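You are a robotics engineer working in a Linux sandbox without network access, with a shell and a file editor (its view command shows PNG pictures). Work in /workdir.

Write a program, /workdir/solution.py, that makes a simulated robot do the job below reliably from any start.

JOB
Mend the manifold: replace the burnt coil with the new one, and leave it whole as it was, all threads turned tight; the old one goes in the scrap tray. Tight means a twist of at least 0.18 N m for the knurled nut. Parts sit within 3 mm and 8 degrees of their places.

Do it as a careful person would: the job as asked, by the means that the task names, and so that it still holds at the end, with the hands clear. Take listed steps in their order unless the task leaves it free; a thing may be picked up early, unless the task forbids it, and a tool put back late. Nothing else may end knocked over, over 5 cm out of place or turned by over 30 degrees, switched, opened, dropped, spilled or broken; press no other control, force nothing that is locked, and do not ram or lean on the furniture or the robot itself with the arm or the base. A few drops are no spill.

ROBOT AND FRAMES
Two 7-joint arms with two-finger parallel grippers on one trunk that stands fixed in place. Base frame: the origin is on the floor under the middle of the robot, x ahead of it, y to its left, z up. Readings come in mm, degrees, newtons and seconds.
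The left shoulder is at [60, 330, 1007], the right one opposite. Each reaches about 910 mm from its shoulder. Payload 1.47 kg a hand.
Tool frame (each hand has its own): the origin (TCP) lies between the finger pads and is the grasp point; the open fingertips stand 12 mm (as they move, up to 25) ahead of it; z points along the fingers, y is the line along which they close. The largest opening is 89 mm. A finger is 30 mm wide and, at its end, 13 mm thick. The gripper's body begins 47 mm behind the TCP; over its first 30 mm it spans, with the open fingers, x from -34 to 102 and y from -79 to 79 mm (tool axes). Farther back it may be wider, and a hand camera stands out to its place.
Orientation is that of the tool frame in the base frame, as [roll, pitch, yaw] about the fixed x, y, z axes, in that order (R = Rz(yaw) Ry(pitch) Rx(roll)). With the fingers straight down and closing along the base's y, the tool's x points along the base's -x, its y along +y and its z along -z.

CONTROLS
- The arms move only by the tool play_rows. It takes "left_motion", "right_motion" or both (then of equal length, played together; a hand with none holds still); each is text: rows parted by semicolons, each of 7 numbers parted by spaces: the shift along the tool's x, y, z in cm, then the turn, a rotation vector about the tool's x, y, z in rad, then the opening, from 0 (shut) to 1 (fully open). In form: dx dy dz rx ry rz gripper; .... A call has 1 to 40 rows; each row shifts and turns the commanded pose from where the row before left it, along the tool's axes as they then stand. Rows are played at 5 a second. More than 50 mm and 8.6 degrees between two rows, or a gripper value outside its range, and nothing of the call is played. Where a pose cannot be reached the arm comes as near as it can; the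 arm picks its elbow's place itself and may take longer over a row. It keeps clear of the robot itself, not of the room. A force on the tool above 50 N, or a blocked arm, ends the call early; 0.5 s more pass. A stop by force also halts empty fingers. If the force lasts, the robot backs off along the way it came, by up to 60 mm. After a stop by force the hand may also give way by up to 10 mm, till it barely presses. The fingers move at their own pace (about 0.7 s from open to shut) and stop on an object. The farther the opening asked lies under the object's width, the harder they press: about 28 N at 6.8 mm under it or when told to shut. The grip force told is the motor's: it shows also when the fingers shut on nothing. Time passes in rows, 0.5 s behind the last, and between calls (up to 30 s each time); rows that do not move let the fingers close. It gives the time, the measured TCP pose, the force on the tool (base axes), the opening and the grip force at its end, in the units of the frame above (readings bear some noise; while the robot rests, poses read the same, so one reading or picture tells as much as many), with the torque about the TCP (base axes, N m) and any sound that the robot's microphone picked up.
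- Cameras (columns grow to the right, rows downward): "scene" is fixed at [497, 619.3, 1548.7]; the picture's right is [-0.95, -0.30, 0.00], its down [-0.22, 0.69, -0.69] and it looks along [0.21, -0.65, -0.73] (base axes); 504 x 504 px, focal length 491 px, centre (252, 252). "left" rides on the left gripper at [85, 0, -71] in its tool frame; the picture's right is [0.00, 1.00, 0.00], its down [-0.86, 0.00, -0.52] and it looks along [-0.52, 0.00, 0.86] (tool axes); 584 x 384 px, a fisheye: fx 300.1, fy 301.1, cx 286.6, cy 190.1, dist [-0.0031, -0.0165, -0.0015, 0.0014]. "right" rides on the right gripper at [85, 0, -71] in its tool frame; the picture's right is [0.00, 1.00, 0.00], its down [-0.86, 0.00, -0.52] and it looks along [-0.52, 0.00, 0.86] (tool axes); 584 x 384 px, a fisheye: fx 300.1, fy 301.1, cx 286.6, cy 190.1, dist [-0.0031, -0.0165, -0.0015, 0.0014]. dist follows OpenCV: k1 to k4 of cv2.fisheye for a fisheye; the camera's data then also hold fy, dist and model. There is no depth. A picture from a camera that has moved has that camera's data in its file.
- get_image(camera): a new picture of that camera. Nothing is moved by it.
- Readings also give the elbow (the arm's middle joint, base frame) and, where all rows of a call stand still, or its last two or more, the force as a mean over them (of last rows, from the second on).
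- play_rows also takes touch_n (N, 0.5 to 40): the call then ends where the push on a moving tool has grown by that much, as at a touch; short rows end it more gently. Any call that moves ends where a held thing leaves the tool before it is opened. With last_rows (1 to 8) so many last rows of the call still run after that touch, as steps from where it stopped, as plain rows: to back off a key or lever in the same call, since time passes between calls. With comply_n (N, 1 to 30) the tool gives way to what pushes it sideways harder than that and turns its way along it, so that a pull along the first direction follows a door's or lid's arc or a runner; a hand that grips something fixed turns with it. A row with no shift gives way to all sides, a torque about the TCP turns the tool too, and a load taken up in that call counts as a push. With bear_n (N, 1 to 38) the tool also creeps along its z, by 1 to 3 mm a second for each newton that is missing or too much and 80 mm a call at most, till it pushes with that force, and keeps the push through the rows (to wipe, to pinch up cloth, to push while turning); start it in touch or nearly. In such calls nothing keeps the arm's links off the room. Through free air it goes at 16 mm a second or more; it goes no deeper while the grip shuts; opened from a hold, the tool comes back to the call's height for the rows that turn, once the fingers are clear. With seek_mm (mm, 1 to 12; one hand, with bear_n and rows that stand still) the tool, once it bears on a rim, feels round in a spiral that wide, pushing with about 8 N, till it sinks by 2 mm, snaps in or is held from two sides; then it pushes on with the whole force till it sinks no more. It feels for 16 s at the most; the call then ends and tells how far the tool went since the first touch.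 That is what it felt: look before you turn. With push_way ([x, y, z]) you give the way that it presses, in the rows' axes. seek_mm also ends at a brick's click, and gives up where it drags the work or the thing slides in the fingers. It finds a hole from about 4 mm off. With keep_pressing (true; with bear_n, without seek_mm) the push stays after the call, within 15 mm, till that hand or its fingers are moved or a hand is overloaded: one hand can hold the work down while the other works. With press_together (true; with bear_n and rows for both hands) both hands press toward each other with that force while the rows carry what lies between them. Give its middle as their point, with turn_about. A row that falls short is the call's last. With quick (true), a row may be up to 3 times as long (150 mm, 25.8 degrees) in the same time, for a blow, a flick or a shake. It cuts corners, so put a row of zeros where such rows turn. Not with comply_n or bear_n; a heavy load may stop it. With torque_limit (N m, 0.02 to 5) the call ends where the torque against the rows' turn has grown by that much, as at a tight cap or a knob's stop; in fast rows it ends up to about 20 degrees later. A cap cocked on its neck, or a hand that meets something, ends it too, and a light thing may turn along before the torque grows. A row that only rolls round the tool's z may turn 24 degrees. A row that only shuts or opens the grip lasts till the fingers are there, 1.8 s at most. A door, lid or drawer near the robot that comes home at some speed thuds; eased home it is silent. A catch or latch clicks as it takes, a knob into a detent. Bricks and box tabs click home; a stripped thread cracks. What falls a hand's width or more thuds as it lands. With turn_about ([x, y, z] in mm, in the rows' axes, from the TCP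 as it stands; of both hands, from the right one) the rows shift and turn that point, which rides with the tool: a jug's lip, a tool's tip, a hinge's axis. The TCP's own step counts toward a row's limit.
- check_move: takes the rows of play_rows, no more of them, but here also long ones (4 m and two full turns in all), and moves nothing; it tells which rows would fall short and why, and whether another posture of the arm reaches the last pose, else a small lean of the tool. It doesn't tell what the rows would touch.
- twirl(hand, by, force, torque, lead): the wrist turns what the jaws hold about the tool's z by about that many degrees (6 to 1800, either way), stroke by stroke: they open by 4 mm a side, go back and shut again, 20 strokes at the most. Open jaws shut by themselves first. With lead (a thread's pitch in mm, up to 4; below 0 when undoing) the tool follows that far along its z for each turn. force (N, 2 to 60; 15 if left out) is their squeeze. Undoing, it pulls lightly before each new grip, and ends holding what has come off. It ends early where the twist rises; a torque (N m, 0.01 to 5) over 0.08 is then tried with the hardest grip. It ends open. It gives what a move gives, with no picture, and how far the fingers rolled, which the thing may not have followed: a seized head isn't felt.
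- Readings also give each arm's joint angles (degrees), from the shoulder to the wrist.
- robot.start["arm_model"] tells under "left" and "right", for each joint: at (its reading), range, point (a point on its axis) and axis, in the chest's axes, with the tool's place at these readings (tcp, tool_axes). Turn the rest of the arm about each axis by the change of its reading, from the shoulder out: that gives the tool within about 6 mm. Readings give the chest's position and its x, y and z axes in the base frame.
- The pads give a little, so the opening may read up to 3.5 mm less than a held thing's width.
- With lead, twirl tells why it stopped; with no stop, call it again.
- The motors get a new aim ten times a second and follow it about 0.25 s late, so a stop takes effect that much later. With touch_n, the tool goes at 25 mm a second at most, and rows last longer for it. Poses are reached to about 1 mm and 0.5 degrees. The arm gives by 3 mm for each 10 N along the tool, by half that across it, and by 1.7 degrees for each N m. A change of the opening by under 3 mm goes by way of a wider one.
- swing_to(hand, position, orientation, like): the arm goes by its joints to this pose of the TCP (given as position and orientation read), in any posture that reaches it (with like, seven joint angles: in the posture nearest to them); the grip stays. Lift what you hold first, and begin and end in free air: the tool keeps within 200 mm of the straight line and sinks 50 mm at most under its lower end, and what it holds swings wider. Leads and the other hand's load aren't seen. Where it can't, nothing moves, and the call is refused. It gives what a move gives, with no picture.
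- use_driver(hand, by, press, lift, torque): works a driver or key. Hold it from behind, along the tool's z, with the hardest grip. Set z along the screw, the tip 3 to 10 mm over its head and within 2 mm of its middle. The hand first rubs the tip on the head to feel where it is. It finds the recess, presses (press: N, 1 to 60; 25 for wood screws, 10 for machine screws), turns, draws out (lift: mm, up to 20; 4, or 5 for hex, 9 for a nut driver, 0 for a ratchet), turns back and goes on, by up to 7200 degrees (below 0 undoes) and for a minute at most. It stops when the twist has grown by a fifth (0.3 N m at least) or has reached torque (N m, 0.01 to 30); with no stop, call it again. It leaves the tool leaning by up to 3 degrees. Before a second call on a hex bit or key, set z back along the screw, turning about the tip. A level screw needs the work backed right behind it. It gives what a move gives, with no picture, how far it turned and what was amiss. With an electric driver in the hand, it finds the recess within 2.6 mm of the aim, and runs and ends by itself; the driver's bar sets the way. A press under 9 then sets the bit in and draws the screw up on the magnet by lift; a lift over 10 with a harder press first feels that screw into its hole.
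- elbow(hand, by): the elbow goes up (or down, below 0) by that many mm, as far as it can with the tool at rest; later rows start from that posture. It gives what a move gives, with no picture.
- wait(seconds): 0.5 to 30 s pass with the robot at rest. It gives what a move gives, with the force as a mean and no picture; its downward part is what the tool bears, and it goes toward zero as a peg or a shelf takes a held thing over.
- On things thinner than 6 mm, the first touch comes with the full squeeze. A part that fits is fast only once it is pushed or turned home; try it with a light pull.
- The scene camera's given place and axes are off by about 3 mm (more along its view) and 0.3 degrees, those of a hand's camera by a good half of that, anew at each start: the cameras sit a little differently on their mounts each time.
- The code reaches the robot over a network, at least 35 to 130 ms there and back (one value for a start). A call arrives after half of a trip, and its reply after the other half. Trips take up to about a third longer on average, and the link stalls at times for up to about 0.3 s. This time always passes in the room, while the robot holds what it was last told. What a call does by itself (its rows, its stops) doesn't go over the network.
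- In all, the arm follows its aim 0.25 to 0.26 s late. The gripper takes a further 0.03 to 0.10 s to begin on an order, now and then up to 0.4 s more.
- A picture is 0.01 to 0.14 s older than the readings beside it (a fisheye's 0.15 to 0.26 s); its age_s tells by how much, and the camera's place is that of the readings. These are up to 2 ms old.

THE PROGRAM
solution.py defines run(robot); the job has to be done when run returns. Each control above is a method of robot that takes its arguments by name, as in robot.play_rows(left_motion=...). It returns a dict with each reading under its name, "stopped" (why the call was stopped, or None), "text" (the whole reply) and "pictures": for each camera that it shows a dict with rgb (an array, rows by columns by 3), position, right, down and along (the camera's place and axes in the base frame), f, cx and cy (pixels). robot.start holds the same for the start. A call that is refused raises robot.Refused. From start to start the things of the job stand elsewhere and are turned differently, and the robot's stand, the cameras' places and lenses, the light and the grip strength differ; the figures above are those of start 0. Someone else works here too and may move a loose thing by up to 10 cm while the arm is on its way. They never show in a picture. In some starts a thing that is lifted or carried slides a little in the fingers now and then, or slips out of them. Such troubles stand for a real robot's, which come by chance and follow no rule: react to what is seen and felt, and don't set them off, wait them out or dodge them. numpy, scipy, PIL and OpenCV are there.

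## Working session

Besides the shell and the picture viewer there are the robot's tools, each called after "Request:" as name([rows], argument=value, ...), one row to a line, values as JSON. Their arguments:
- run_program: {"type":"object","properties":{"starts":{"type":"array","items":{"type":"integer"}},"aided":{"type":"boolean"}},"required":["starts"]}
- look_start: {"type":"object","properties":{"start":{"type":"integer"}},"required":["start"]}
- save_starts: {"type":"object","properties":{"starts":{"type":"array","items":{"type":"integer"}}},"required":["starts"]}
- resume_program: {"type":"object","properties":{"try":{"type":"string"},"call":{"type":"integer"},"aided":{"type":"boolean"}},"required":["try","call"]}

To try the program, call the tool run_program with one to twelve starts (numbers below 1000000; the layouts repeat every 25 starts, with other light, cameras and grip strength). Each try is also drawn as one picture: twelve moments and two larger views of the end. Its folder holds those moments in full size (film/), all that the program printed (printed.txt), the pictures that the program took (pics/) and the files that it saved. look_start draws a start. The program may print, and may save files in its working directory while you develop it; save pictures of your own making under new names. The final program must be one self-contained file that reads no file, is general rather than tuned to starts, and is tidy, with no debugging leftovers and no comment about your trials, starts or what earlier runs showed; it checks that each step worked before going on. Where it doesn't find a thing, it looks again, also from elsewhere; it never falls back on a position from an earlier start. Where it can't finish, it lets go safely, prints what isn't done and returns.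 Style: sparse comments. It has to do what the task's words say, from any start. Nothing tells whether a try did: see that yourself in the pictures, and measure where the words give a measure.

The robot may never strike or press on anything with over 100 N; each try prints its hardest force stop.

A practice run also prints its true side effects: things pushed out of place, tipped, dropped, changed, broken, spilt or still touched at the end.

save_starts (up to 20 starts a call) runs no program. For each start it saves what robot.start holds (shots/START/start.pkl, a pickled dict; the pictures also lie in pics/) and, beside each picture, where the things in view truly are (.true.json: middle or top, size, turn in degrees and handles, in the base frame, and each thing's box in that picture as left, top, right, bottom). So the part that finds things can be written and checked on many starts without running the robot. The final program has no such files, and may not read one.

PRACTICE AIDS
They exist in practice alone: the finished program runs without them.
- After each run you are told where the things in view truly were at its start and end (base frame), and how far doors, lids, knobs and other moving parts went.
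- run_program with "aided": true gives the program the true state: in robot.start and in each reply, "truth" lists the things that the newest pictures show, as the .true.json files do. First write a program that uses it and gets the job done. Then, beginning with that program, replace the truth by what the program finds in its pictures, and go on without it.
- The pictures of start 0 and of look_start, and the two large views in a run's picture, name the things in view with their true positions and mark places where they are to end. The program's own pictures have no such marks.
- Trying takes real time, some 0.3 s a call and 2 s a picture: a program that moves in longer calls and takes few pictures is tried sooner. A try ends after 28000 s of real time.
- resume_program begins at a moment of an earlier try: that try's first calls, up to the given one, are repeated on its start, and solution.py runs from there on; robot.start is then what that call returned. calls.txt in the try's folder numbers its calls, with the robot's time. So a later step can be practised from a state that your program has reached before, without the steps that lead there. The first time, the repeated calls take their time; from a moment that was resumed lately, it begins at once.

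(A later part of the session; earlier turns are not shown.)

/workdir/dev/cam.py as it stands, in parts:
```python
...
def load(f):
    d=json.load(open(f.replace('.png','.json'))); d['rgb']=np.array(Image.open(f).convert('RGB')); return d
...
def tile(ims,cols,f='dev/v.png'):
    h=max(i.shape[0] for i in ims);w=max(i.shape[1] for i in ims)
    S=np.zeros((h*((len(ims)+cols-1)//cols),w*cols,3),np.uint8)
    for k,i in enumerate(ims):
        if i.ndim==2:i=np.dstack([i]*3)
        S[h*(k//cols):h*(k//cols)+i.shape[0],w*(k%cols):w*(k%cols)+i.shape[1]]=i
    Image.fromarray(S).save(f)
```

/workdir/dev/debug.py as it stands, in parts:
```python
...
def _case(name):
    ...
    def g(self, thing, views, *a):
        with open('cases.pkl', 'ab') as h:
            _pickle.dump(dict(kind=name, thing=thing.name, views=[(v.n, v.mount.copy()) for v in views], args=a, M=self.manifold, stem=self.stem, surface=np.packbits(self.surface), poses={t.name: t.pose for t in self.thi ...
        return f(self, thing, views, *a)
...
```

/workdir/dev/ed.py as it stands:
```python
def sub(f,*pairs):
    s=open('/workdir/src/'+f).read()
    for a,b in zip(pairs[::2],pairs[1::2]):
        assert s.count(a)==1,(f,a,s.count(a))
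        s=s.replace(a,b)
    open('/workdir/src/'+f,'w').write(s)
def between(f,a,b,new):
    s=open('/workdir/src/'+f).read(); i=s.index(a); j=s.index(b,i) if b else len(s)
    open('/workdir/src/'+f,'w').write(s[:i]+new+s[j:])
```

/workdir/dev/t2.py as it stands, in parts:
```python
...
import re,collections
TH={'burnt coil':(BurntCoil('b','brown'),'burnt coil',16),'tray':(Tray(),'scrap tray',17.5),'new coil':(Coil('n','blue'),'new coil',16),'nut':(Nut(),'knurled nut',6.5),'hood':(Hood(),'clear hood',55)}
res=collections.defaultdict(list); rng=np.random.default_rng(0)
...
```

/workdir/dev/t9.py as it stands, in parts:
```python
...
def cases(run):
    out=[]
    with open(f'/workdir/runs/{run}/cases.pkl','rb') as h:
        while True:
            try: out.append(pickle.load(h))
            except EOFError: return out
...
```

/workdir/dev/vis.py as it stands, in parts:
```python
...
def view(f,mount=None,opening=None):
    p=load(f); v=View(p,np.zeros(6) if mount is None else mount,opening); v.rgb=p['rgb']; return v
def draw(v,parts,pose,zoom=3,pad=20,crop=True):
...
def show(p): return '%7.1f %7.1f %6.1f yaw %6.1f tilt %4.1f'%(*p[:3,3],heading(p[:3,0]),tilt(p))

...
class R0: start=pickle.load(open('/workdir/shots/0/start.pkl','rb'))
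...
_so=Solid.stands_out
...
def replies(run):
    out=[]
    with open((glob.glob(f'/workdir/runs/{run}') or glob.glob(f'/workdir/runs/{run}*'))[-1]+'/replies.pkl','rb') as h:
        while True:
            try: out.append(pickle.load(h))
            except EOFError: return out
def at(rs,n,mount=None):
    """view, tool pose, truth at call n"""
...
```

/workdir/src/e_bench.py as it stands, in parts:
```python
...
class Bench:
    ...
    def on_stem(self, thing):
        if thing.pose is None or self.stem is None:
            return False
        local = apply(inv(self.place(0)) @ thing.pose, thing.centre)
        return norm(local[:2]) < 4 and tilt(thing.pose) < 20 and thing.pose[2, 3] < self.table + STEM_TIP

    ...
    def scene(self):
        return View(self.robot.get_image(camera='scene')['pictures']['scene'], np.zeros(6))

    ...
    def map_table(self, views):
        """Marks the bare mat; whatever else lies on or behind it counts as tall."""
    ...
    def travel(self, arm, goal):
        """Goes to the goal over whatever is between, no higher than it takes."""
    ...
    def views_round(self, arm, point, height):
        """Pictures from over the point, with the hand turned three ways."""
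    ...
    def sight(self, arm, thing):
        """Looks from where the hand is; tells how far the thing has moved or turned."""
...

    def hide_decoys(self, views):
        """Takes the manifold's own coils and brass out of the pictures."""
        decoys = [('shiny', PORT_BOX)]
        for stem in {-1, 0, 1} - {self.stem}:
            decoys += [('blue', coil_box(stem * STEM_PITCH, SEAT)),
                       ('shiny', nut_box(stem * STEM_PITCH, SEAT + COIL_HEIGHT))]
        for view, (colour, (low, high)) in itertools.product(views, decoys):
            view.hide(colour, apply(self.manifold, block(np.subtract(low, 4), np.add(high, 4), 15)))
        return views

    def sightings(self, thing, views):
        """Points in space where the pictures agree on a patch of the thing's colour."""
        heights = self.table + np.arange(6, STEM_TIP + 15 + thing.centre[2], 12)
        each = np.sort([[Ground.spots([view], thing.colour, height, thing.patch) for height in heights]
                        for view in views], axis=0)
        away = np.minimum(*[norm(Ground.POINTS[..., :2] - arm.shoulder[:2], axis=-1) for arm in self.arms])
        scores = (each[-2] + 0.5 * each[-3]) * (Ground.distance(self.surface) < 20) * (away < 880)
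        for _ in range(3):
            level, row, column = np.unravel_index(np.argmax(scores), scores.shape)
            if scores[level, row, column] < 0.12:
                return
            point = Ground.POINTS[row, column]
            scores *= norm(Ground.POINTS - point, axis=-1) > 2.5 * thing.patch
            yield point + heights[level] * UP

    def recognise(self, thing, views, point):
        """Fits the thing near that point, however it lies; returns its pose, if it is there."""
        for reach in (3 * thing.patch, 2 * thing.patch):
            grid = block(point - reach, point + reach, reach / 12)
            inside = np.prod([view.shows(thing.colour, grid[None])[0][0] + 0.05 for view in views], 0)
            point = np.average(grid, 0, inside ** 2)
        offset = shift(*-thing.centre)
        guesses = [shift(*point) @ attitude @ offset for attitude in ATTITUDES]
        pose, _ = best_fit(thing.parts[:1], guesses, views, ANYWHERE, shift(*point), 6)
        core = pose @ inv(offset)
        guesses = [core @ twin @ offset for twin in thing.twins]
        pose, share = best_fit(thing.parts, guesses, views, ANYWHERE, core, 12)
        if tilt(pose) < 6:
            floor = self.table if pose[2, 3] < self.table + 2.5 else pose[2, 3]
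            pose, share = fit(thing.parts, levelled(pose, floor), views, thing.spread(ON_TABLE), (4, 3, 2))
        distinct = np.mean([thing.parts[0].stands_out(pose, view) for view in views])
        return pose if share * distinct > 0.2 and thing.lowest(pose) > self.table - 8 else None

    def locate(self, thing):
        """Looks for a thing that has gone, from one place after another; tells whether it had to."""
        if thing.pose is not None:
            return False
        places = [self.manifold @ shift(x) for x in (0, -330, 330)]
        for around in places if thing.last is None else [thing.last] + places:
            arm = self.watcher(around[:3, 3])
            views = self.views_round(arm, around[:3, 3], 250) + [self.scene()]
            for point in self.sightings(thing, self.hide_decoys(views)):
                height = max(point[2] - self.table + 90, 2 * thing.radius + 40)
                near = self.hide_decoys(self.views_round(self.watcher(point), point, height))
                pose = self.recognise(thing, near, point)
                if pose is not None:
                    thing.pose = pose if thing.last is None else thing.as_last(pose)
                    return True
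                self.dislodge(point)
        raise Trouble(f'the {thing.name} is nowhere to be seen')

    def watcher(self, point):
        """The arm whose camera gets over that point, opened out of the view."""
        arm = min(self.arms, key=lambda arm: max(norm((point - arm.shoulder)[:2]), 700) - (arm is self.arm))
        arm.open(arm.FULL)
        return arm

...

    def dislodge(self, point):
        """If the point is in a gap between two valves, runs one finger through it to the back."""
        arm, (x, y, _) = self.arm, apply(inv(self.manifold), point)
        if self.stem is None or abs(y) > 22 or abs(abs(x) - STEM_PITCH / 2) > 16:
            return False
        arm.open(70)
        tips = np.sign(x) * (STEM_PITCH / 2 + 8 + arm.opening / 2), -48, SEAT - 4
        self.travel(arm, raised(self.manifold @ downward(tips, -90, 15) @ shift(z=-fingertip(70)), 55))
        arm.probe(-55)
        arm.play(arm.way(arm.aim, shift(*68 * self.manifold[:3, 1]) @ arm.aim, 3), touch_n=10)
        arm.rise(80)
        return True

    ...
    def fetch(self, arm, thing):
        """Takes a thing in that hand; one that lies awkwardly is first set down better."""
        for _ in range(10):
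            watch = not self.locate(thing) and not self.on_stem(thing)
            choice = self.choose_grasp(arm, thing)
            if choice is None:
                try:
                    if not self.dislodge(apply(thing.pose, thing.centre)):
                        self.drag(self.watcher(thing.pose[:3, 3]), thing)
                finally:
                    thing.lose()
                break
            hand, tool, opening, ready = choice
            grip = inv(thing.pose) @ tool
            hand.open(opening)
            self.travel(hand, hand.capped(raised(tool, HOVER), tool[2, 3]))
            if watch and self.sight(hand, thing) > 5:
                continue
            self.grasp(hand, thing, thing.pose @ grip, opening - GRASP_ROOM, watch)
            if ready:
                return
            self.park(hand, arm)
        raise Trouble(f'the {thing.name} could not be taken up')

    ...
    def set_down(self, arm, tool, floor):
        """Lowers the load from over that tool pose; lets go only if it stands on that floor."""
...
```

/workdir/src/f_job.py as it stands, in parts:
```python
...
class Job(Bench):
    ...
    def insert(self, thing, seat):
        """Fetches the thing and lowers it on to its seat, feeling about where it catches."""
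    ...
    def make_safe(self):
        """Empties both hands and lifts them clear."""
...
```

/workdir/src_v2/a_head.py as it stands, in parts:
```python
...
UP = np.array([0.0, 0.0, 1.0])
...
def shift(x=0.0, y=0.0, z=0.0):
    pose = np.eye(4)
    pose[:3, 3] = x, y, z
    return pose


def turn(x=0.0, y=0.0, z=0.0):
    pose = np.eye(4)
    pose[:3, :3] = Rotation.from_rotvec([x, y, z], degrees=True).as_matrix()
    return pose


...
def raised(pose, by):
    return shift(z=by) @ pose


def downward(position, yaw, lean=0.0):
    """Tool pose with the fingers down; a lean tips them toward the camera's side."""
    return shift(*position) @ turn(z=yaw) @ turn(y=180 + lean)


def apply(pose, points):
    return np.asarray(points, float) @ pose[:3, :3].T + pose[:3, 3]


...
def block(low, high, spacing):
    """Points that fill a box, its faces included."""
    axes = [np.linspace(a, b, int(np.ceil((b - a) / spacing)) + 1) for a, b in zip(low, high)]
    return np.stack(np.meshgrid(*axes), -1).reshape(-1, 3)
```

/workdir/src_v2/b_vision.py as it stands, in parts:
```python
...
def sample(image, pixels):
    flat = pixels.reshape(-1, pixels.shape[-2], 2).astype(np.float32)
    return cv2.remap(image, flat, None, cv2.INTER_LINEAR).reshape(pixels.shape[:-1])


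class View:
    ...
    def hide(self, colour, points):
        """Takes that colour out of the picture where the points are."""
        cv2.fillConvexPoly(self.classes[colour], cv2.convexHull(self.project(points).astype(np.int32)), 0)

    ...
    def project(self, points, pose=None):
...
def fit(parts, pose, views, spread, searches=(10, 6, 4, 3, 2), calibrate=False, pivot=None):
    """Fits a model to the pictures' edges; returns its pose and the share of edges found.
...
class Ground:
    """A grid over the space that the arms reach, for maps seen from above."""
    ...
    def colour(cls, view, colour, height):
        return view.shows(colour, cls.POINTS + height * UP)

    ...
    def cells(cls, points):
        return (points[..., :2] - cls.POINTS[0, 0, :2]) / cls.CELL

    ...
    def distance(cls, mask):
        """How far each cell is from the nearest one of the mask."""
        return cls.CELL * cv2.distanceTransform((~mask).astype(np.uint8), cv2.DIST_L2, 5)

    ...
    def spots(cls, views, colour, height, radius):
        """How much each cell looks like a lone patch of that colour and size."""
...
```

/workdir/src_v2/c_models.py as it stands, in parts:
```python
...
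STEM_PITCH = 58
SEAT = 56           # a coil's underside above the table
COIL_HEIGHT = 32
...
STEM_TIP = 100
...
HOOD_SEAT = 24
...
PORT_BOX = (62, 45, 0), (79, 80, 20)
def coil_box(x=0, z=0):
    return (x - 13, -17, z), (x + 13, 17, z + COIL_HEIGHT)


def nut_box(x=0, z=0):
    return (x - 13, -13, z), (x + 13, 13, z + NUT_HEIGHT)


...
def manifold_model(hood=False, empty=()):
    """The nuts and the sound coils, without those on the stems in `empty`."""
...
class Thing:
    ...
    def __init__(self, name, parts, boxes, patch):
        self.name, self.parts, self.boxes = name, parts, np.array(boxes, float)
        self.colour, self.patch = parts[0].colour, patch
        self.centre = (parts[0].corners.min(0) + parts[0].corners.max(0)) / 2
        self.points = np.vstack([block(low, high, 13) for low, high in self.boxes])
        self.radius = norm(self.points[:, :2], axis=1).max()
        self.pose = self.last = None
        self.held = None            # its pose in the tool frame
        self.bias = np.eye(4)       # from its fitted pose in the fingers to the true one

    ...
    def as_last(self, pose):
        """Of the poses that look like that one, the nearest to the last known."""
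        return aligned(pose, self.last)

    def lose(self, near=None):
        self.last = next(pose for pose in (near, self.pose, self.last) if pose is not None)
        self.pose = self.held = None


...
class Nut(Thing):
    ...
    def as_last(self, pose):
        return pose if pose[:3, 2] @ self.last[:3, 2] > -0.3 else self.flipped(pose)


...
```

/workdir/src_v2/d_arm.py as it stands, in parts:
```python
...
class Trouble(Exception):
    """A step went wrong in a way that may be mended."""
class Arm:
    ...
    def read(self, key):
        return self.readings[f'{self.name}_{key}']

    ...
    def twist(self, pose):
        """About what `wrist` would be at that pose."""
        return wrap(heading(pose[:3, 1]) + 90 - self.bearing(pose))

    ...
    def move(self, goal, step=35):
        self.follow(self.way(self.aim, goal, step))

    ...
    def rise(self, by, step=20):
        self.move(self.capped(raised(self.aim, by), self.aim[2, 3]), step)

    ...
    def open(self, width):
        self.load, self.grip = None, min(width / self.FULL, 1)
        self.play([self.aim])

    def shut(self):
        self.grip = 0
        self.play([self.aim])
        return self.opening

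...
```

```bash
cd /workdir; cat > dev/t1.py <<'EOF'
from vis import *
ims=[cv2.resize(load(f'/workdir/runs/040_start339/pics/{n}_left.png')['rgb'],None,fx=.7,fy=.7,interpolation=cv2.INTER_AREA) for n in (234,239,242,245,250,253)]
tile(ims,3)
EOF
sed -n 1,12p dev/cam.py; dev/py dev/t1.py; cat runs/040_start339/pics/239_left.json | head -c 600
```

```text
import numpy as np, cv2, json
from PIL import Image
def load(f):
    d=json.load(open(f.replace('.png','.json'))); d['rgb']=np.array(Image.open(f).convert('RGB')); return d
class Cam:
    def __init__(s,pic):
        s.rgb=np.asarray(pic['rgb']); s.p=np.array(pic['position'],float)
        A=np.array([pic['right'],pic['down'],pic['along']],float); u,_,vt=np.linalg.svd(A); s.A=u@vt
        s.f=np.array([pic['f'],pic.get('fy',pic['f'])],float); s.c=np.array([pic['cx'],pic['cy']],float)
        s.k=np.array(pic['dist'],float) if pic.get('model')=='fisheye' else None
    def bend(s,t):
        q=t*t; k=s.k; return t*(1+q*(k[0]+q*(k[1]+q*(k[2]+q*k[3]))))Traceback (most recent call last):
  File "/workdir/dev/t1.py", line 2, in <module>
    ims=[cv2.resize(load(f'/workdir/runs/040_start339/pics/{n}_left.png')['rgb'],None,fx=.7,fy=.7,interpolation=cv2.INTER_AREA) for n in (234,239,242,245,250,253)]
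                    ~~~~^^^^^^^^^^^^^^^^^^^^^^^^^^^^^^^^^^^^^^^^^^^^^^^^^
  File "/workdir/dev/cam.py", line 4, in load
    d=json.load(open(f.replace('.png','.json'))); d['rgb']=np.array(Image.open(f).convert('RGB')); return d
                ~~~~^^^^^^^^^^^^^^^^^^^^^^^^^^^
FileNotFoundError: [Errno 2] No such file or directory: '/workdir/runs/040_start339/pics/234_left.json'
cat: runs/040_start339/pics/239_left.json: No such file or directory
```

```bash
cd /workdir; ls runs/040_start339/pics | grep png | sort -n | awk -F_ '$1>215 && $1<300' | tr '\n' ' '; echo; ls runs/040_start339/pics | grep png | sort -n | head -3; sed -n 215,228p runs/040_start339/calls.txt | tr '\n' ';'
```

```text
259_left.png 264_left.png 268_left.png 271_left.png 276_left.png 279_left.png 283_left.png 284_scene.png 288_left.png 291_left.png 294_left.png 299_left.png 
000_left.png
000_right.png
000_scene.png
215 358.4 s play_rows;216 359.2 s play_rows;217 360.0 s play_rows;218 360.8 s play_rows;219 361.6 s play_rows;220 362.6 s play_rows;221 363.6 s play_rows;222 364.4 s play_rows;223 364.5 s get_image;224 365.6 s play_rows;225 369.8 s play_rows;226 370.6 s play_rows;227 370.7 s get_image;228 371.8 s play_rows;
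```

```bash
cd /workdir; ls runs/040_start339/pics | grep png | sort -n | awk -F_ '$1<260' | tr '\n' ' '; echo; grep get_image runs/040_start339/calls.txt | awk '{printf "%s ", $1}' | cut -c1-330
```

```text
000_left.png 000_right.png 000_scene.png 007_left.png 011_left.png 014_left.png 017_right.png 018_scene.png 027_left.png 032_left.png 035_left.png 039_left.png 044_left.png 051_left.png 054_left.png 058_left.png 124_left.png 129_left.png 139_left.png 142_left.png 146_left.png 150_left.png 154_left.png 159_left.png 164_left.png 167_left.png 170_left.png 174_left.png 179_left.png 183_left.png 187_left.png 192_left.png 195_left.png 200_left.png 205_left.png 259_left.png 
5 8 11 13 14 21 25 28 31 35 40 43 46 100 104 113 116 119 123 127 131 135 138 141 145 149 153 157 161 164 169 173 223 227 231 234 239 242 245 246 250 253 256 260 263 266 270 273 276 280 283 286 287 291 294 297 302 305 308 313 316 319 323 326 329 330 338 341 344 345 349 352 355 359 362 365 369 372 375 379 382 385 386 390 393 396 4
```

```bash
cd /workdir; cat > dev/t1.py <<'EOF'
from vis import *
ims=[cv2.resize(load(f'/workdir/runs/040_start339/pics/{n}_left.png')['rgb'],None,fx=.7,fy=.7,interpolation=cv2.INTER_AREA) for n in (271,276,279,283,288,291)]
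tile(ims,3)
EOF
dev/py dev/t1.py; cat runs/040_start339/pics/276_left.json | tr -d ' \n' | head -c 600
```

```text
{"position":[671.5,498.9,1060.7],"right":[1.0,0.0022,-0.0058],"down":[0.0049,-0.8567,0.5158],"along":[-0.0038,-0.5158,-0.8567],"f":300.1,"cx":286.6,"cy":190.1,"fy":301.1,"dist":[-0.0031,-0.0165,-0.0015,0.0014],"model":"fisheye","age_s":0.238}
```

View /workdir/dev/v.png

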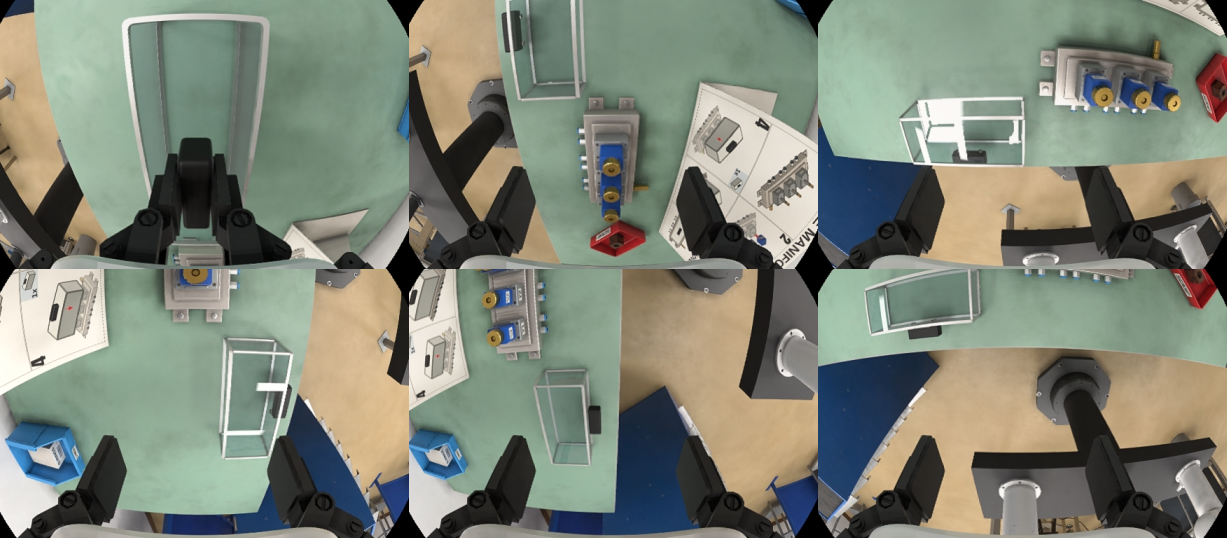

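```bash
cd /workdir; cat > dev/t3.py <<'EOF'
from vis import *
P='/workdir/runs/040_start339/pics/%s.png'
job=Job(R0); job.manifold=shift(675,250,739.7)@turn(z=-90); job.stem=0
mount=np.zeros(6)
vs=[view(P%f'{n:03d}_left',mount,88.7) for n in (51,54,58)]
M,s=fit(manifold_model(empty=[0]),job.manifold,vs,[3,3,0,0,0,1],(5,3,2,2),calibrate=True); print(show(M),s,mount); job.manifold=M
job.map_table([view(P%'000_scene')]+[view(P%f'{n:03d}_left',mount,88.7) for n in (7,11,14)]+[view(P%'018_scene'),view(P%'017_right',None,88.7)])
far=[view(P%f'{n}_left',mount,88.7) for n in (276,279,283)]+[view(P%'284_scene')]
pts=list(job.sightings(job.hood,far)); print(pts)
near=[view(P%f'{n}_left',mount,88.7) for n in (288,291,294)]
_b=best_fit
last=[]
def best_fit(*a,**k):
    r=_b(*a,**k); print('  bf',show(r[0]),round(r[1],2),apply(r[0],job.hood.centre)); last.append(r[0]); return r
print(job.recognise(job.hood,near,pts[0]),shares)
print([_so(job.hood.parts[0],last[-1],v) for v in near])
tile([draw(v,job.hood.parts,last[-1],2) for v in near],3)
EOF
dev/py dev/t3.py
```

```text
  675.4   250.3  739.7 yaw  -89.9 tilt  0.0 0.74062157 [ 2.65 -1.4  -2.14 -0.07  0.03  0.  ]
[array([508. , 336. , 949.7]), array([656. , 352. , 949.7]), array([484. , 272. , 781.7])]
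None [0, 0.2, '0.17*0.36']Traceback (most recent call last):
  File "/workdir/dev/t3.py", line 16, in <module>
    print([_so(job.hood.parts[0],last[-1],v) for v in near])
           ^^^
NameError: name '_so' is not defined
```

```bash
cd /workdir; cat > dev/t3.py <<'EOF'
import vis
from vis import *
P='/workdir/runs/040_start339/pics/%s.png'
job=Job(R0); job.manifold=shift(675,250,739.7)@turn(z=-90); job.stem=0
mount=np.zeros(6)
vs=[view(P%f'{n:03d}_left',mount,88.7) for n in (51,54,58)]
M,s=fit(manifold_model(empty=[0]),job.manifold,vs,[3,3,0,0,0,1],(5,3,2,2),calibrate=True); job.manifold=M
job.map_table([view(P%'000_scene')]+[view(P%f'{n:03d}_left',mount,88.7) for n in (7,11,14)]+[view(P%'018_scene'),view(P%'017_right',None,88.7)])
far=[view(P%f'{n}_left',mount,88.7) for n in (276,279,283)]+[view(P%'284_scene')]
near=[view(P%f'{n}_left',mount,88.7) for n in (288,291,294)]
if __name__=='__main__':
  T=np.array([534,496,775.])
  for v in far+near:
    sp=Ground.spots([v],'dark',775,14); c=Ground.cells(T).round().astype(int); print(v.project(T), sp[c[1]-3:c[1]+4,c[0]-3:c[0]+4].max())
  for p in job.sightings(job.hood,far):
    print(p,[round(float(sample(Ground.spots([v],'dark',p[2],14),Ground.cells(p)[None,None])[0,0]),2) for v in far])
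  print(job.recognise(job.hood,near,T),shares)
  tile([np.hstack([cv2.resize(v.rgb,(438,288)),np.dstack([cv2.resize((v.classes['dark']*v.usable*255).astype(np.uint8),(438,288))]*3)]) for v in far[:3]],1)
EOF
dev/py dev/t3.py
```

```text
[146.43  43.61] 0.1739265
[216.18 225.68] 0.38291278
[401.31 188.64] 0.1373159
[241.42 558.18] 0.0
[265.6  215.41] 0.4996995
[151.81  87.25] 0.2765868
[308.91 -35.13] 0.0
[508.  336.  949.7] [0.47, 0.0, 0.47, 0.0]
[656.  352.  949.7] [0.0, 0.8, 0.0, 0.46]
[484.  272.  781.7] [0.0, 0.44, 0.43, 0.02]
[[ -0.01   0.    -1.   634.79]
 [  1.    -0.01  -0.01 496.41]
 [ -0.01  -1.    -0.   777.26]
 [  0.     0.     0.     1.  ]] [0, 0.81, '0.37*0.00']
```

```bash
cd /workdir; ls runs/*/cases.pkl | wc -l; ls dev/*.py | tr '\n' ' '; cat > dev/t4.py <<'EOF'
from vis import *
TN={'nut':'knurled nut','hood':'clear hood','tray':'scrap tray'}
out=[]
for f in sorted(glob.glob('/workdir/runs/*/cases.pkl')):
    run=f.split('/')[-2]; cs=[]
    with open(f,'rb') as h:
        while True:
            try: cs.append(pickle.load(h))
            except EOFError: break
    try: rs=replies(run)
    except Exception as e: print(run,e); continue
    log=open(f.replace('cases.pkl','log.txt')).read(); off=int(log.split()[0]) if log else 0
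    off=off if off>5 else 0
    for c in cs:
        if c['kind']!='sightings': continue
        try:
            job=Job(R0); job.manifold,job.stem=c['M'],c['stem']; job.surface=np.unpackbits(c['surface'])[:Ground.POINTS[...,0].size].reshape(Ground.POINTS.shape[:2])>0
            th=next(t for t in job.things if t.name==c['thing']); got=[at(rs,n-off,m) for n,m in c['views']]
        except Exception as e: print(run,'skip',repr(e)[:60]); continue
        ts=[t for g in got for t in g[2] if t['name']==TN.get(th.name,th.name)]
        if th.name=='nut': ts=[t for t in ts if abs(abs(apply(inv(job.manifold),t['centre'])[0])-58)>3 or abs(t['centre'][2]-834)>2]
        views=job.hide_decoys([g[0] for g in got])
        heights=job.table+np.arange(6,STEM_TIP+15+th.centre[2],12)
        each=np.array([[Ground.spots([v],th.colour,h,th.patch) for h in heights] for v in views],np.float16)
        seen=np.array([[Ground.colour(v,th.colour,h)[1]>.5 for h in heights] for v in views])
        out.append(dict(run=run,n=c['views'][0][0],thing=th.name,patch=th.patch,heights=heights,each=each,seen=seen,M=job.manifold,surface=job.surface,truth=ts[0] if ts else None))
import t3
job=t3.job; th=job.hood; heights=job.table+np.arange(6,STEM_TIP+15+th.centre[2],12)
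out.append(dict(run='040_339',n=0,thing='hood',patch=14,heights=heights,each=np.array([[Ground.spots([v],'dark',h,14) for h in heights] for v in t3.far],np.float16),seen=np.array([[Ground.colour(v,'dark',h)[1]>.5 for h in heights] for v in t3.far]),M=job.manifold,surface=job.surface,truth=dict(centre=[578,496,775],tilt=90)))
pickle.dump(out,open('/tmp/sight.pkl','wb')); print(len(out),sum(o['truth'] is not None for o in out))
EOF
dev/py dev/t4.py 2>&1 | tail -8; ls -la /tmp/sight.pkl
```

```text
55
dev/cam.py dev/col.py dev/debug.py dev/drops.py dev/e1.py dev/e10.py dev/e2.py dev/e3.py dev/e4.py dev/e5.py dev/e6.py dev/e7.py dev/e8.py dev/e9.py dev/ed.py dev/exp1.py dev/exp2.py dev/exp3.py dev/final_040.py dev/joints.py dev/kin.py dev/lib.py dev/nutset.py dev/nuttest.py dev/nutv.py dev/off.py dev/sheet.py dev/snugs.py dev/summ.py dev/t1.py dev/t2.py dev/t3.py dev/t4.py dev/t5.py dev/t6.py dev/t7.py dev/t8.py dev/t9.py dev/tmp.py dev/tmp2.py dev/vis.py 031_start4 skip KeyError('camera')
031_start4 skip KeyError('camera')
031_start4 skip KeyError('camera')
031_start4 skip KeyError('camera')
031_start4 skip KeyError('camera')
031_start4 skip KeyError('camera')
031_start4 skip KeyError('camera')
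128 122
-rw-r--r-- 1 agent agent 1369683359 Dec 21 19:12 /tmp/sight.pkl
```

```bash
cd /workdir; cat > dev/t5.py <<'EOF'
from vis import *
import collections
C=[c for c in pickle.load(open('/tmp/sight.pkl','rb')) if c['truth'] and c['truth']['centre'][2]>730]
away=np.minimum(*[norm(Ground.POINTS[...,:2]-[60,y],axis=-1) for y in (330,-330)])
def S(c): return np.sort(c['each'].astype(np.float32),axis=0)
def low(c):
    loc=apply(inv(c['M']),Ground.POINTS); nearM=(np.abs(loc[...,0])<150)&(np.abs(loc[...,1])<90)
    return nearM[None]|(c['heights']<c['heights'][-1]-60)[:,None,None]
rules={'now':lambda c,e:e[-2]+.5*e[-3],
 'now+low':lambda c,e:(e[-2]+.5*e[-3])*low(c),
 'sqrt':lambda c,e:np.sqrt(e[-2])*.35+np.sqrt(e[-3])*.65,
 'sqrt+low':lambda c,e:(np.sqrt(e[-2])*.35+np.sqrt(e[-3])*.65)*low(c),
 '1:2+low':lambda c,e:(.5*e[-2]+e[-3])*low(c),
 '1:4':lambda c,e:(.3*e[-2]+1.2*e[-3]),
 '1:4+low':lambda c,e:(.3*e[-2]+1.2*e[-3])*low(c),
 'miss+low':lambda c,e:(e[-2]+.5*e[-3])*low(c)*.5**((c['seen']&(c['each']<.04)).sum(0)),
 'miss':lambda c,e:(e[-2]+.5*e[-3])*.5**((c['seen']&(c['each']<.04)).sum(0)),
}
R=collections.defaultdict(list)
for c in C:
    e=S(c); mask=(Ground.distance(c['surface'])<20)*(away<880); T=np.array(c['truth']['centre'],float)
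    for k,f in rules.items():
        sc=f(c,e)*mask; rank=9; s=0
        for i in range(8):
            l,r,q=np.unravel_index(np.argmax(sc),sc.shape); p=Ground.POINTS[r,q]+c['heights'][l]*UP; d=norm(p-T)
            if (abs(d-44.5)<25 and (abs(c['truth']['tilt'])>10 or norm(p-T-44.5*UP)<35)) if c['thing']=='hood' else d<35: rank,s=i,sc[l,r,q]; break
            sc=sc*(norm(Ground.POINTS[...,:2]-p[:2],axis=-1)>2.5*c['patch'])
        R[k].append((rank,s))
for k,v in R.items():
    a=np.array(v); print('%-9s'%k,np.bincount(a[:,0].astype(int),minlength=10),'weakest',np.sort(a[a[:,0]<3,1])[:6])
for i,c in enumerate(C):
    if any(R[k][i][0]>0 for k in R): print(c['run'],c['n'],c['thing'],np.round(c['truth']['centre']).astype(int),*[R[k][i][0] for k in R])
EOF
dev/py dev/t5.py
```

```text
now       [111   0   0   0   0   0   0   0   0   1] weakest [0.43 0.43 0.45 0.49 0.53 0.59]
now+low   [111   0   0   0   0   0   1   0   0   0] weakest [0.43 0.43 0.45 0.49 0.53 0.59]
sqrt      [110   0   1   1   0   0   0   0   0   0] weakest [0.38 0.52 0.52 0.53 0.58 0.59]
sqrt+low  [110   0   1   1   0   0   0   0   0   0] weakest [0.38 0.52 0.52 0.53 0.58 0.59]
1:2+low   [111   0   0   0   1   0   0   0   0   0] weakest [0.25 0.4  0.41 0.42 0.5  0.51]
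1:4       [110   0   2   0   0   0   0   0   0   0] weakest [0.15 0.21 0.39 0.4  0.42 0.47]
1:4+low   [110   0   2   0   0   0   0   0   0   0] weakest [0.15 0.21 0.39 0.4  0.42 0.47]
miss+low  [111   0   1   0   0   0   0   0   0   0] weakest [0.25 0.25 0.34 0.35 0.35 0.35]
miss      [111   0   1   0   0   0   0   0   0   0] weakest [0.25 0.25 0.34 0.35 0.35 0.35]
038_start118 211 burnt coil [ 647 -125  761] 0 0 3 3 0 2 2 0 0
040_339 0 hood [578 496 775] 9 6 2 2 4 2 2 2 2
```

```bash
cd /workdir; cat > dev/tmp2.py <<'EOF'
exec(open('/workdir/dev/ed.py').read())
between('e_bench.py', '    def sightings(', '    def recognise(', '''    def sightings(self, thing, views):
        """Points in space where the pictures agree on a patch of the thing's colour, the best first."""
        heights = self.table + np.arange(6, STEM_TIP + 15 + thing.centre[2], 12)
        each = np.array([[Ground.spots([view], thing.colour, height, thing.patch) for height in heights]
                         for view in views])
        seen = np.array([[Ground.colour(view, thing.colour, height)[1] for height in heights]
                         for view in views])
        third, second = np.sort(each, axis=0)[-3:-1]
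        away = np.minimum(*[norm(Ground.POINTS[..., :2] - arm.shoulder[:2], axis=-1) for arm in self.arms])
        scores = (second + 0.5 * third) * (Ground.distance(self.surface) < 20) * (away < 880)
        scores *= (scores > 0.12) * 0.5 ** np.sum((seen > 0.5) & (each < 0.04), axis=0)
        for _ in range(4):
            level, row, column = np.unravel_index(np.argmax(scores), scores.shape)
            if scores[level, row, column] <= 0:
                return
            point = Ground.POINTS[row, column]
            scores *= norm(Ground.POINTS - point, axis=-1) > 2.5 * thing.patch
            yield point + heights[level] * UP

''')
between('e_bench.py', '    def locate(', '    def watcher(', '''    def locate(self, thing):
        """Looks for a thing that has gone, from one place after another; tells whether it had to."""
        if thing.pose is not None:
            return False
        aside = 70 * min(thing.missed, 1) * turn(z=137 * thing.missed)[:3, 0]
        places = [self.manifold @ shift(x) for x in (0, -330, 330)]
        for around in places if thing.last is None else [thing.last] + places:
            far = self.views_round(self.watcher(around[:3, 3]), around[:3, 3] + aside, 250)
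            for point in self.sightings(thing, self.hide_decoys(far + [self.scene()])):
                height = max(point[2] - self.table + 90, 2 * thing.radius + 40)
                near = self.views_round(self.watcher(point), point + aside / 3, height)
                pose = self.recognise(thing, self.hide_decoys(near), point)
                if pose is not None:
                    thing.pose = pose if thing.last is None else thing.as_last(pose)
                    return True
                self.dislodge(thing, point)
        thing.missed += 1
        raise Trouble(f'the {thing.name} is nowhere to be seen')

''')
sub('e_bench.py', '''    def dislodge(self, point):
        """If the point is in a gap between two valves, runs one finger through it to the back."""
''', '''    def dislodge(self, thing, point):
        """If a small thing is in a gap between two valves, runs one finger through it to the back."""
''', '''        if self.stem is None or abs(y) > 22 or''', '''        if thing.radius > 30 or abs(y) > 22 or''',
'self.dislodge(apply(thing.pose, thing.centre))', 'self.dislodge(thing, apply(thing.pose, thing.centre))')
sub('c_models.py', '''        self.held = None            # its pose''', '''        self.missed = 0             # searches in vain; each next one is made from elsewhere
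        self.held = None            # its pose''')
EOF
python3 dev/tmp2.py; grep -n "dislodge" dev/*.py | grep -v final_040 | grep -v tmp2 | cut -c1-100; dev/build; dev/py dev/t3.py | tail -9; rm /tmp/sight.pkl
```

```text
1753 solution.py
[308.91 -35.13] 0.0
[688.  -32.  757.7] [0.29, 0.24, 0.0, 0.29]
[688.   12.  781.7] [0.27, 0.24, 0.0, 0.27]
[560.  480.  805.7] [0.21, 0.2, 0.1, 0.0]
[732.  120.  817.7] [0.1, 0.21, 0.0, 0.2]
[[ -0.01   0.    -1.   634.79]
 [  1.    -0.01  -0.01 496.41]
 [ -0.01  -1.    -0.   777.26]
 [  0.     0.     0.     1.  ]] [0, 0.81, '0.37*0.00']
```

```bash
cd /workdir; cat > dev/tmp2.py <<'EOF'
exec(open('/workdir/dev/ed.py').read())
between('e_bench.py', '    def hide_decoys(', '    def sightings(', '''    def hide_decoys(self, views):
        """Takes what may be mistaken for a lost thing out of the pictures."""
        decoys = [('shiny', self.manifold, PORT_BOX)]
        for stem in {-1, 0, 1} - {self.stem}:
            decoys += [('blue', self.manifold, coil_box(stem * STEM_PITCH, SEAT)),
                       ('shiny', self.manifold, nut_box(stem * STEM_PITCH, SEAT + COIL_HEIGHT))]
        if self.old.pose is not None and not self.on_stem(self.old):
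            decoys.append(('dark', self.old.pose, coil_box()))
        for view, (colour, pose, (low, high)) in itertools.product(views, decoys):
            view.hide(colour, apply(pose, block(np.subtract(low, 4), np.add(high, 4), 15)))
        return views

''')
EOF
python3 dev/tmp2.py; dev/build; cat > dev/t4.py <<'EOF'
from t3 import *
job.old.pose=shift(691,-30,744)@turn(z=-45)
for p in job.sightings(job.hood,job.hide_decoys(far)):
    r=job.recognise(job.hood,near,p); print(p, r is not None and show(r))
EOF
dev/py dev/t4.py; cat dev/drops.py
```

```text
1755 solution.py
[736.  116.  817.7] False
[560.  480.  805.7]   634.8   496.4  777.3 yaw   90.8 tilt 90.1
[728.  232.  793.7] False
[508.  336.  949.7] False

# artificial drops: once per step, at a random row of the carry
_D = {'step': None, 'left': None, 'rng': None}
DROP_STEPS = {0: 0, 1: 0, 2: 24, 3: 0, 4: 22, 5: 24, 6: 30, 7: 22, 8: 26}
_att = Job.attempt
def _attempt(self, step):
    if _D['rng'] is None: _D['rng'] = np.random.default_rng()
    _D['step'] = 0 if _D['step'] is None else _D['step'] + 1
    n = DROP_STEPS.get(_D['step'], 0)
    _D['left'] = int(_D['rng'].integers(3, n)) if n else None
    return _att(self, step)
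Job.attempt = _attempt
def _hook(f, name, kw):
    if name != 'play_rows' or _D['left'] is None or len(kw) > 1: return f(**kw)
    key = next(iter(kw)); arm = _S['job'].arms[key.startswith('right')]
    rows = [r.split() for r in kw[key].split(';')]
    if not arm.load or len(rows) < 3: return f(**kw)
    if _D['left'] >= len(rows):
        _D['left'] -= len(rows); return f(**kw)
    i, _D['left'] = _D['left'], None
    rows = (rows + [['0'] * 7] * 6)[:min(i + 5, 40)]
    for r in rows[i:i + 2]: r[6] = '%.3f' % min((arm.width + 16) / 88.7, 1)
    f(**{key: '; '.join(' '.join(r) for r in rows)})
    r = f(**{key: '0 0 0 0 0 0 0'}); r['stopped'] = 'the held thing left the tool (test)'
    print('TEST DROP', arm.load.name, 'row', i, 'of', kw[key].count(';') + 1, r[arm.name + '_position'])
    return r
_S['hook'] = _hook
```

Request:
run_program(starts=[339], aided=true)

```text
start 339: the program ran to its end; ended at 417 s after 261 calls; force stops 0; side effects: none; picture: runs/041_start339/film.png
truly, at the start (base frame, mm): coil middle [675.0, 308.0, 812.0], turned -90.0 degrees; new coil middle [579.0, 341.0, 756.0], turned 17.0 degrees; coil middle [675.0, 192.0, 812.0], turned -90.0 degrees; clear hood middle [675.0, 250.0, 819.0], turned -90.0 degrees; knurled nut middle [675.0, 308.0, 834.0], turned -90.0 degrees; knurled nut middle [675.0, 250.0, 834.0], turned -90.0 degrees; knurled nut middle [675.0, 192.0, 834.0], turned -90.0 degrees; burnt coil middle [675.0, 250.0, 812.0], turned -90.0 degrees; scrap tray top [693.0, -29.0, 744.0], turned -130.0 degrees; scrap tray middle [693.0, -29.0, 757.0], turned -130.0 degrees
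truly, at the end (base frame, mm): coil middle [675.0, 308.0, 812.0], turned -90.0 degrees; new coil middle [675.0, 250.0, 812.0], turned 87.0 degrees; coil middle [675.0, 192.0, 812.0], turned -90.0 degrees; clear hood middle [675.0, 251.0, 819.0], turned -89.0 degrees; knurled nut middle [675.0, 308.0, 834.0], turned -90.0 degrees; knurled nut middle [675.0, 250.0, 834.0], turned 72.0 degrees; knurled nut middle [675.0, 192.0, 834.0], turned -90.0 degrees; burnt coil middle [692.0, -30.0, 760.0], turned -44.0 degrees; scrap tray top [693.0, -29.0, 744.0], turned -130.0 degrees
The manifold is mended.
calls 261 time 417 cpu 18
```

```bash
cd /workdir; grep "STATE 8" runs/041_start339/log.txt; cat > dev/exp4.py <<'EOF'

def _on(job):
    for a in job.arms: a.aim, a.load, a.grip = a.pose, None, min(a.opening / 88.7, 1)
    job.hood.lose(shift(671, 414, 790) @ turn(z=-90))
    job.make_safe()
_S['on_resume'] = _on
EOF
N=$(grep "STATE 8" runs/041_start339/log.txt | awk '{print $1}' | head -1); EXP=dev/exp4.py dev/build 041_start339 $N
```

```text
 229  358.5 STATE 8
1761 solution.py
```

Request:
resume_program(try="040_start339", call=235, aided=true)

```text
start 339: the program ran to its end; ended at 442 s after 45 calls; force stops 0; side effects: none; picture: runs/042_start339/film.png
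truly, at the start (base frame, mm): coil middle [675.0, 308.0, 812.0], turned -90.0 degrees; new coil middle [579.0, 341.0, 756.0], turned 17.0 degrees; coil middle [675.0, 192.0, 812.0], turned -90.0 degrees; clear hood middle [675.0, 250.0, 819.0], turned -90.0 degrees; knurled nut middle [675.0, 308.0, 834.0], turned -90.0 degrees; knurled nut middle [675.0, 250.0, 834.0], turned -90.0 degrees; knurled nut middle [675.0, 192.0, 834.0], turned -90.0 degrees; burnt coil middle [675.0, 250.0, 812.0], turned -90.0 degrees; scrap tray top [693.0, -29.0, 744.0], turned -130.0 degrees; scrap tray middle [693.0, -29.0, 757.0], turned -130.0 degrees
truly, at the end (base frame, mm): coil middle [675.0, 308.0, 812.0], turned -90.0 degrees; new coil middle [675.0, 250.0, 812.0], turned 89.0 degrees; coil middle [675.0, 192.0, 812.0], turned -90.0 degrees; clear hood middle [675.0, 250.0, 819.0], turned -90.0 degrees; knurled nut middle [675.0, 308.0, 834.0], turned -90.0 degrees; knurled nut middle [664.0, 436.0, 746.0], turned -93.0 degrees; knurled nut middle [675.0, 192.0, 834.0], turned -90.0 degrees; burnt coil middle [690.0, -30.0, 760.0], turned -45.0 degrees; scrap tray top [693.0, -29.0, 744.0], turned -130.0 degrees
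  found hood (667.3 603.3 739.6 y-89.8 t0.0) ERR [0.31 0.33 0.07] yaw 0.2 tilt 0.0/0
The manifold is mended.
calls 274 time 442 cpu 15
```

```bash
cd /workdir; grep "STATE [34]" runs/041_start339/log.txt; cat > dev/exp4.py <<'EOF'

CASES = [((650, 490), -90, -1), ((640, 500), -90, 1), ((660, 520), -60, -1), ((650, 520), -125, 1)]
def _on(job):
    arm, hood = job.arm, job.hood
    for (x, y), yaw, way in CASES:
        job.make_safe(); job.fetch(arm, hood)
        tool = shift(x, y, job.table) @ turn(z=yaw) @ inv(hood.held)
        if abs(arm.twist(tool)) > 120: tool = shift(x, y, job.table) @ turn(z=yaw + 180) @ inv(hood.held)
        job.set_down(arm, tool, job.table)
        d = way * turn(z=yaw + 90)[:3, 0]; p = hood.pose[:3, 3] + 128 * UP
        arm.shut(); job.travel(arm, downward(p - 30 * d + 50 * UP, yaw if abs(arm.twist(downward(p, yaw))) < 120 else yaw + 180))
        arm.move(raised(arm.aim, -50)); arm.move(shift(*85 * d) @ arm.aim, 8); arm.rise(100)
        hood.lose(); job.failed = []; t0 = _S['t']
        print('CASE', x, y, yaw, way, 'call', _S['n'])
        print('  ->', _at0(job, lambda: job.insert(hood, raised(job.manifold, HOOD_SEAT))), '%.0f s' % (_S['t'] - t0))
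_S['on_resume'] = _on; _S['until'] = 0
EOF
N=$(grep "STATE 4" runs/041_start339/log.txt | awk '{print $1}' | head -1); EXP=dev/exp4.py dev/build 041_start339 $N
```

```text
  37   60.4 STATE 3
  46   73.4 STATE 4
1771 solution.py
```

Request:
resume_program(try="041_start339", call=46, aided=true)

```text
start 339: the program ran to its end; ended at 1735 s after 1072 calls; force stops 0; side effects: none; picture: runs/043_start339/film.png
truly, at the start (base frame, mm): coil middle [675.0, 308.0, 812.0], turned -90.0 degrees; new coil middle [579.0, 341.0, 756.0], turned 17.0 degrees; coil middle [675.0, 192.0, 812.0], turned -90.0 degrees; clear hood middle [675.0, 250.0, 819.0], turned -90.0 degrees; knurled nut middle [675.0, 308.0, 834.0], turned -90.0 degrees; knurled nut middle [675.0, 250.0, 834.0], turned -90.0 degrees; knurled nut middle [675.0, 192.0, 834.0], turned -90.0 degrees; burnt coil middle [675.0, 250.0, 812.0], turned -90.0 degrees; scrap tray top [693.0, -29.0, 744.0], turned -130.0 degrees; scrap tray middle [693.0, -29.0, 757.0], turned -130.0 degrees
truly, at the end (base frame, mm): coil middle [675.0, 308.0, 812.0], turned -90.0 degrees; new coil middle [579.0, 341.0, 756.0], turned 17.0 degrees; coil middle [675.0, 192.0, 812.0], turned -90.0 degrees; clear hood middle [675.0, 250.0, 819.0], turned -90.0 degrees; knurled nut middle [675.0, 308.0, 834.0], turned -90.0 degrees; knurled nut middle [675.0, 250.0, 834.0], turned -90.0 degrees; knurled nut middle [675.0, 192.0, 834.0], turned -90.0 degrees; burnt coil middle [675.0, 250.0, 812.0], turned -90.0 degrees; scrap tray top [693.0, -29.0, 744.0], turned -130.0 degrees
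d
  found hood (671.7 499.5 776.9 y-89.4 t90.2) ERR [-1.82  0.09  1.76] yaw 0.6 tilt 90.2/90
423 655s TROUBLE the fingers missed the hood
  found hood (670.7 499.4 777.4 y-89.6 t90.4) ERR [-1.78 -0.21  1.94] yaw 0.4 tilt 90.4/90
450 696s TROUBLE the fingers missed the hood
  found hood (669.6 499.3 777.2 y-89.9 t90.4) ERR [-1.94  0.44  1.85] yaw 0.1 tilt 90.4/90
  found hood (667.7 703.7 777.1 y-179.6 t90.1) ERR [0.05 2.16 1.94] yaw 0.4 tilt 90.1/90
  found hood (661.8 628.0 739.6 y-164.2 t0.0) ERR [-0.22 -0.04  0.07] yaw -0.2 tilt 0.0/0
549 847s TROUBLE the hood slipped out of the fingers
  found hood (675.4 560.3 777.0 y-157.0 t90.1) ERR [-0.88  2.18  1.9 ] yaw 0.0 tilt 90.1/90
  found hood (747.1 666.1 776.2 y128.2 t90.2) ERR [1.43 1.78 1.02] yaw 0.2 tilt 90.2/90
  found hood (658.5 628.3 739.6 y-156.6 t0.0) ERR [0.5  0.34 0.07] yaw 0.4 tilt 0.0/0
647 999s TROUBLE the hood slipped out of the fingers
  found hood (662.1 476.5 739.6 y-131.5 t0.0) ERR [0.08 0.49 0.07] yaw 0.5 tilt 0.0/0
  -> None 625 s
CASE 660 520 -60 -1 call 728
  found hood (631.3 504.2 777.3 y-60.3 t90.7) ERR [2.1  1.64 1.66] yaw -0.3 tilt 90.7/90
777 1221s TROUBLE the hood slipped out of the fingers
  found hood (600.3 543.6 777.3 y-32.0 t90.5) ERR [1.85 2.59 1.88] yaw -0.0 tilt 90.5/90
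  found hood (663.4 627.8 739.6 y12.8 t0.0) ERR [0.42 0.76 0.07] yaw -0.2 tilt 0.0/0
  -> None 197 s
CASE 650 520 -125 1 call 879
  found hood (675.6 496.4 780.6 y58.0 t90.2) ERR [-1.34  1.07  1.35] yaw 0.0 tilt 90.2/90
904 1413s TROUBLE the fingers missed the hood
  found hood (675.0 497.5 780.7 y58.0 t90.2) ERR [-1.95  1.09  1.5 ] yaw 0.0 tilt 90.2/90
931 1453s TROUBLE the fingers missed the hood
  found hood (674.4 498.3 780.0 y58.0 t90.2) ERR [-1.56  0.95  0.8 ] yaw 0.0 tilt 90.2/90
958 1494s TROUBLE the fingers missed the hood
  found hood (673.8 499.2 780.6 y57.8 t90.2) ERR [-1.23  1.62  1.45] yaw -0.2 tilt 90.2/90
985 1534s TROUBLE the fingers missed the hood
  found hood (672.7 499.8 778.6 y57.5 t90.1) ERR [-1.47  1.    0.47] yaw 0.5 tilt 90.1/90
  found hood (671.1 701.4 776.2 y-1.9 t89.8) ERR [0.28 1.93 1.4 ] yaw 0.1 tilt 89.8/90
1070 1663s TROUBLE the hood slipped out of the fingers
  found hood (668.1 623.5 739.6 y13.7 t0.0) ERR [0.06 0.51 0.07] yaw -0.3 tilt 0.0/0
  -> None 352 s
Not done: undo the nut (skipped); put the burnt coil in the tray (not reached); fit the new coil (not reached); fit and tighten the nut (not reached); put the hood back (not reached).
calls 1118 time 1735 cpu 255
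```

```bash
cd /workdir; grep -vE "found" runs/043_start339/printed.txt | head -14; grep -E "choose_grasp \(|TROUBLE|set_down left|= check_hold" runs/043_start339/log.txt | awk '$1>=370 && $1<=660' | sed 's/  */ /g' | cut -c1-140; W=150 dev/lg 043_start339 419 423 all | grep -vE "IMG|fit |STATE" | cut -c1-150
```

```text
CASE 650 490 -90 -1 call 70
  -> None 346 s
CASE 640 500 -90 1 call 314
369 572s TROUBLE the fingers missed the hood
396 615s TROUBLE the fingers missed the hood
423 655s TROUBLE the fingers missed the hood
450 696s TROUBLE the fingers missed the hood
549 847s TROUBLE the hood slipped out of the fingers
647 999s TROUBLE the hood slipped out of the fingers
  -> None 625 s
CASE 660 520 -60 -1 call 728
777 1221s TROUBLE the hood slipped out of the fingers
  -> None 197 s
CASE 650 520 -125 1 call 879
 392 602.1 = choose_grasp (left (770.6 500.1 795.0 y0.3 t155.2) 80 False) 
 396 614.8 TROUBLE the fingers missed the hood
 419 644.2 = choose_grasp (left (766.0 500.5 794.1 y0.5 t140.2) 80 False) 
 423 655.0 TROUBLE the fingers missed the hood
 446 685.0 = choose_grasp (left (761.7 500.0 792.3 y0.2 t125.4) 80 False) 
 450 695.9 TROUBLE the fingers missed the hood
 473 726.8 = choose_grasp (left (773.7 499.5 794.4 y0.1 t175.4) 80 False) 
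 480 741.8 set_down left (668.0 598.8 795.4 y-89.9 t174.9) 739.57
 484 749.4 = check_hold 1.71 hood held (107.3 0.1 -10.9 y90.0 t95.5) ERR [-0.21 2.15 1.23] yaw 0.3 tilt 90.3/90
 507 778.0 = choose_grasp (left (668.5 586.1 793.1 y90.1 t129.9) 80 False) 
 514 794.9 set_down left (665.1 614.4 866.7 y105.3 t154.9) 739.57
 518 802.8 = check_hold 13.81 hood held (-54.6 3.1 -107.3 y-89.4 t39.0) ERR [ 4.49 -7.45 -4.19] yaw 0.5 tilt 14.1/15
 541 831.0 = choose_grasp (left (666.6 629.3 856.6 y15.8 t180.0) 40 True) 
 549 847.1 TROUBLE the hood slipped out of the fingers
 571 873.5 = choose_grasp (left (720.4 454.4 795.0 y113.1 t149.9) 80 False) 
 578 887.4 set_down left (656.1 594.7 792.5 y38.0 t150.0) 739.57
 582 894.6 = check_hold 3.39 hood held (-92.6 -1.0 -70.6 y-90.1 t60.5) ERR [1.29 2.7 3.2 ] yaw 0.0 tilt 90.6/90
 605 926.0 = choose_grasp (left (654.7 593.4 792.2 y37.9 t129.8) 80 False) 
 612 942.7 set_down left (663.5 614.5 866.2 y113.2 t154.8) 739.57
 616 954.2 = check_hold 13.53 hood held (-53.2 2.7 -107.3 y-89.6 t38.9) ERR [ 6.31 -8.15 -3.72] yaw 0.9 tilt 13.7/15
 639 982.9 = choose_grasp (left (663.1 630.3 856.6 y23.4 t180.0) 40 True) 
 647 999.0 TROUBLE the hood slipped out of the fingers
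 419 644.2 recognise hood . [788. 508. 757.57]
 419 644.2 = recognise (671.7 499.5 776.9 y-89.4 t90.2) hood ERR [-1.82 0.09 1.76] yaw 0.6 tilt 90.2/90
 419 644.2 = locate True hood (671.7 499.5 776.9 y-89.4 t90.2) ERR [-1.82 0.09 1.76] yaw 0.6 tilt 90.2/90
 419 644.2 choose_grasp left hood
 419 644.2 = choose_grasp (left (766.0 500.5 794.1 y0.5 t140.2) 80 False) 
 420 648.5 > l 1 [718.4,490.5,983.4] j7 -107.4 F [0.19,0.12,0.22] tz 0.01 w 80.0 0.0 
 421 652.9 > l 19 [765.9,500.4,864.0] j7 -61.2 F [-0.4,-0.2,-0.8] tz -0.01 w 80.0 0.1 
 421 652.9 grasp left hood (766.0 500.5 794.1 y0.5 t140.2) 58 False
 422 653.9 > l 2 [766.1,500.0,827.3] j7 -67.0 F [0.1,0.3,2.6] tz 0.04 w 80.0 0.3 
 423 655.0 > l 9 {touch_n: 3.0} [766.6,499.9,826.5] j7 -66.6 F [1.4,0.1,1.3] tz 0.04 w 80.0 0.0 @2 TOUCH 
 423 655.0 TROUBLE the fingers missed the hood
 423 655.0 make_safe
```

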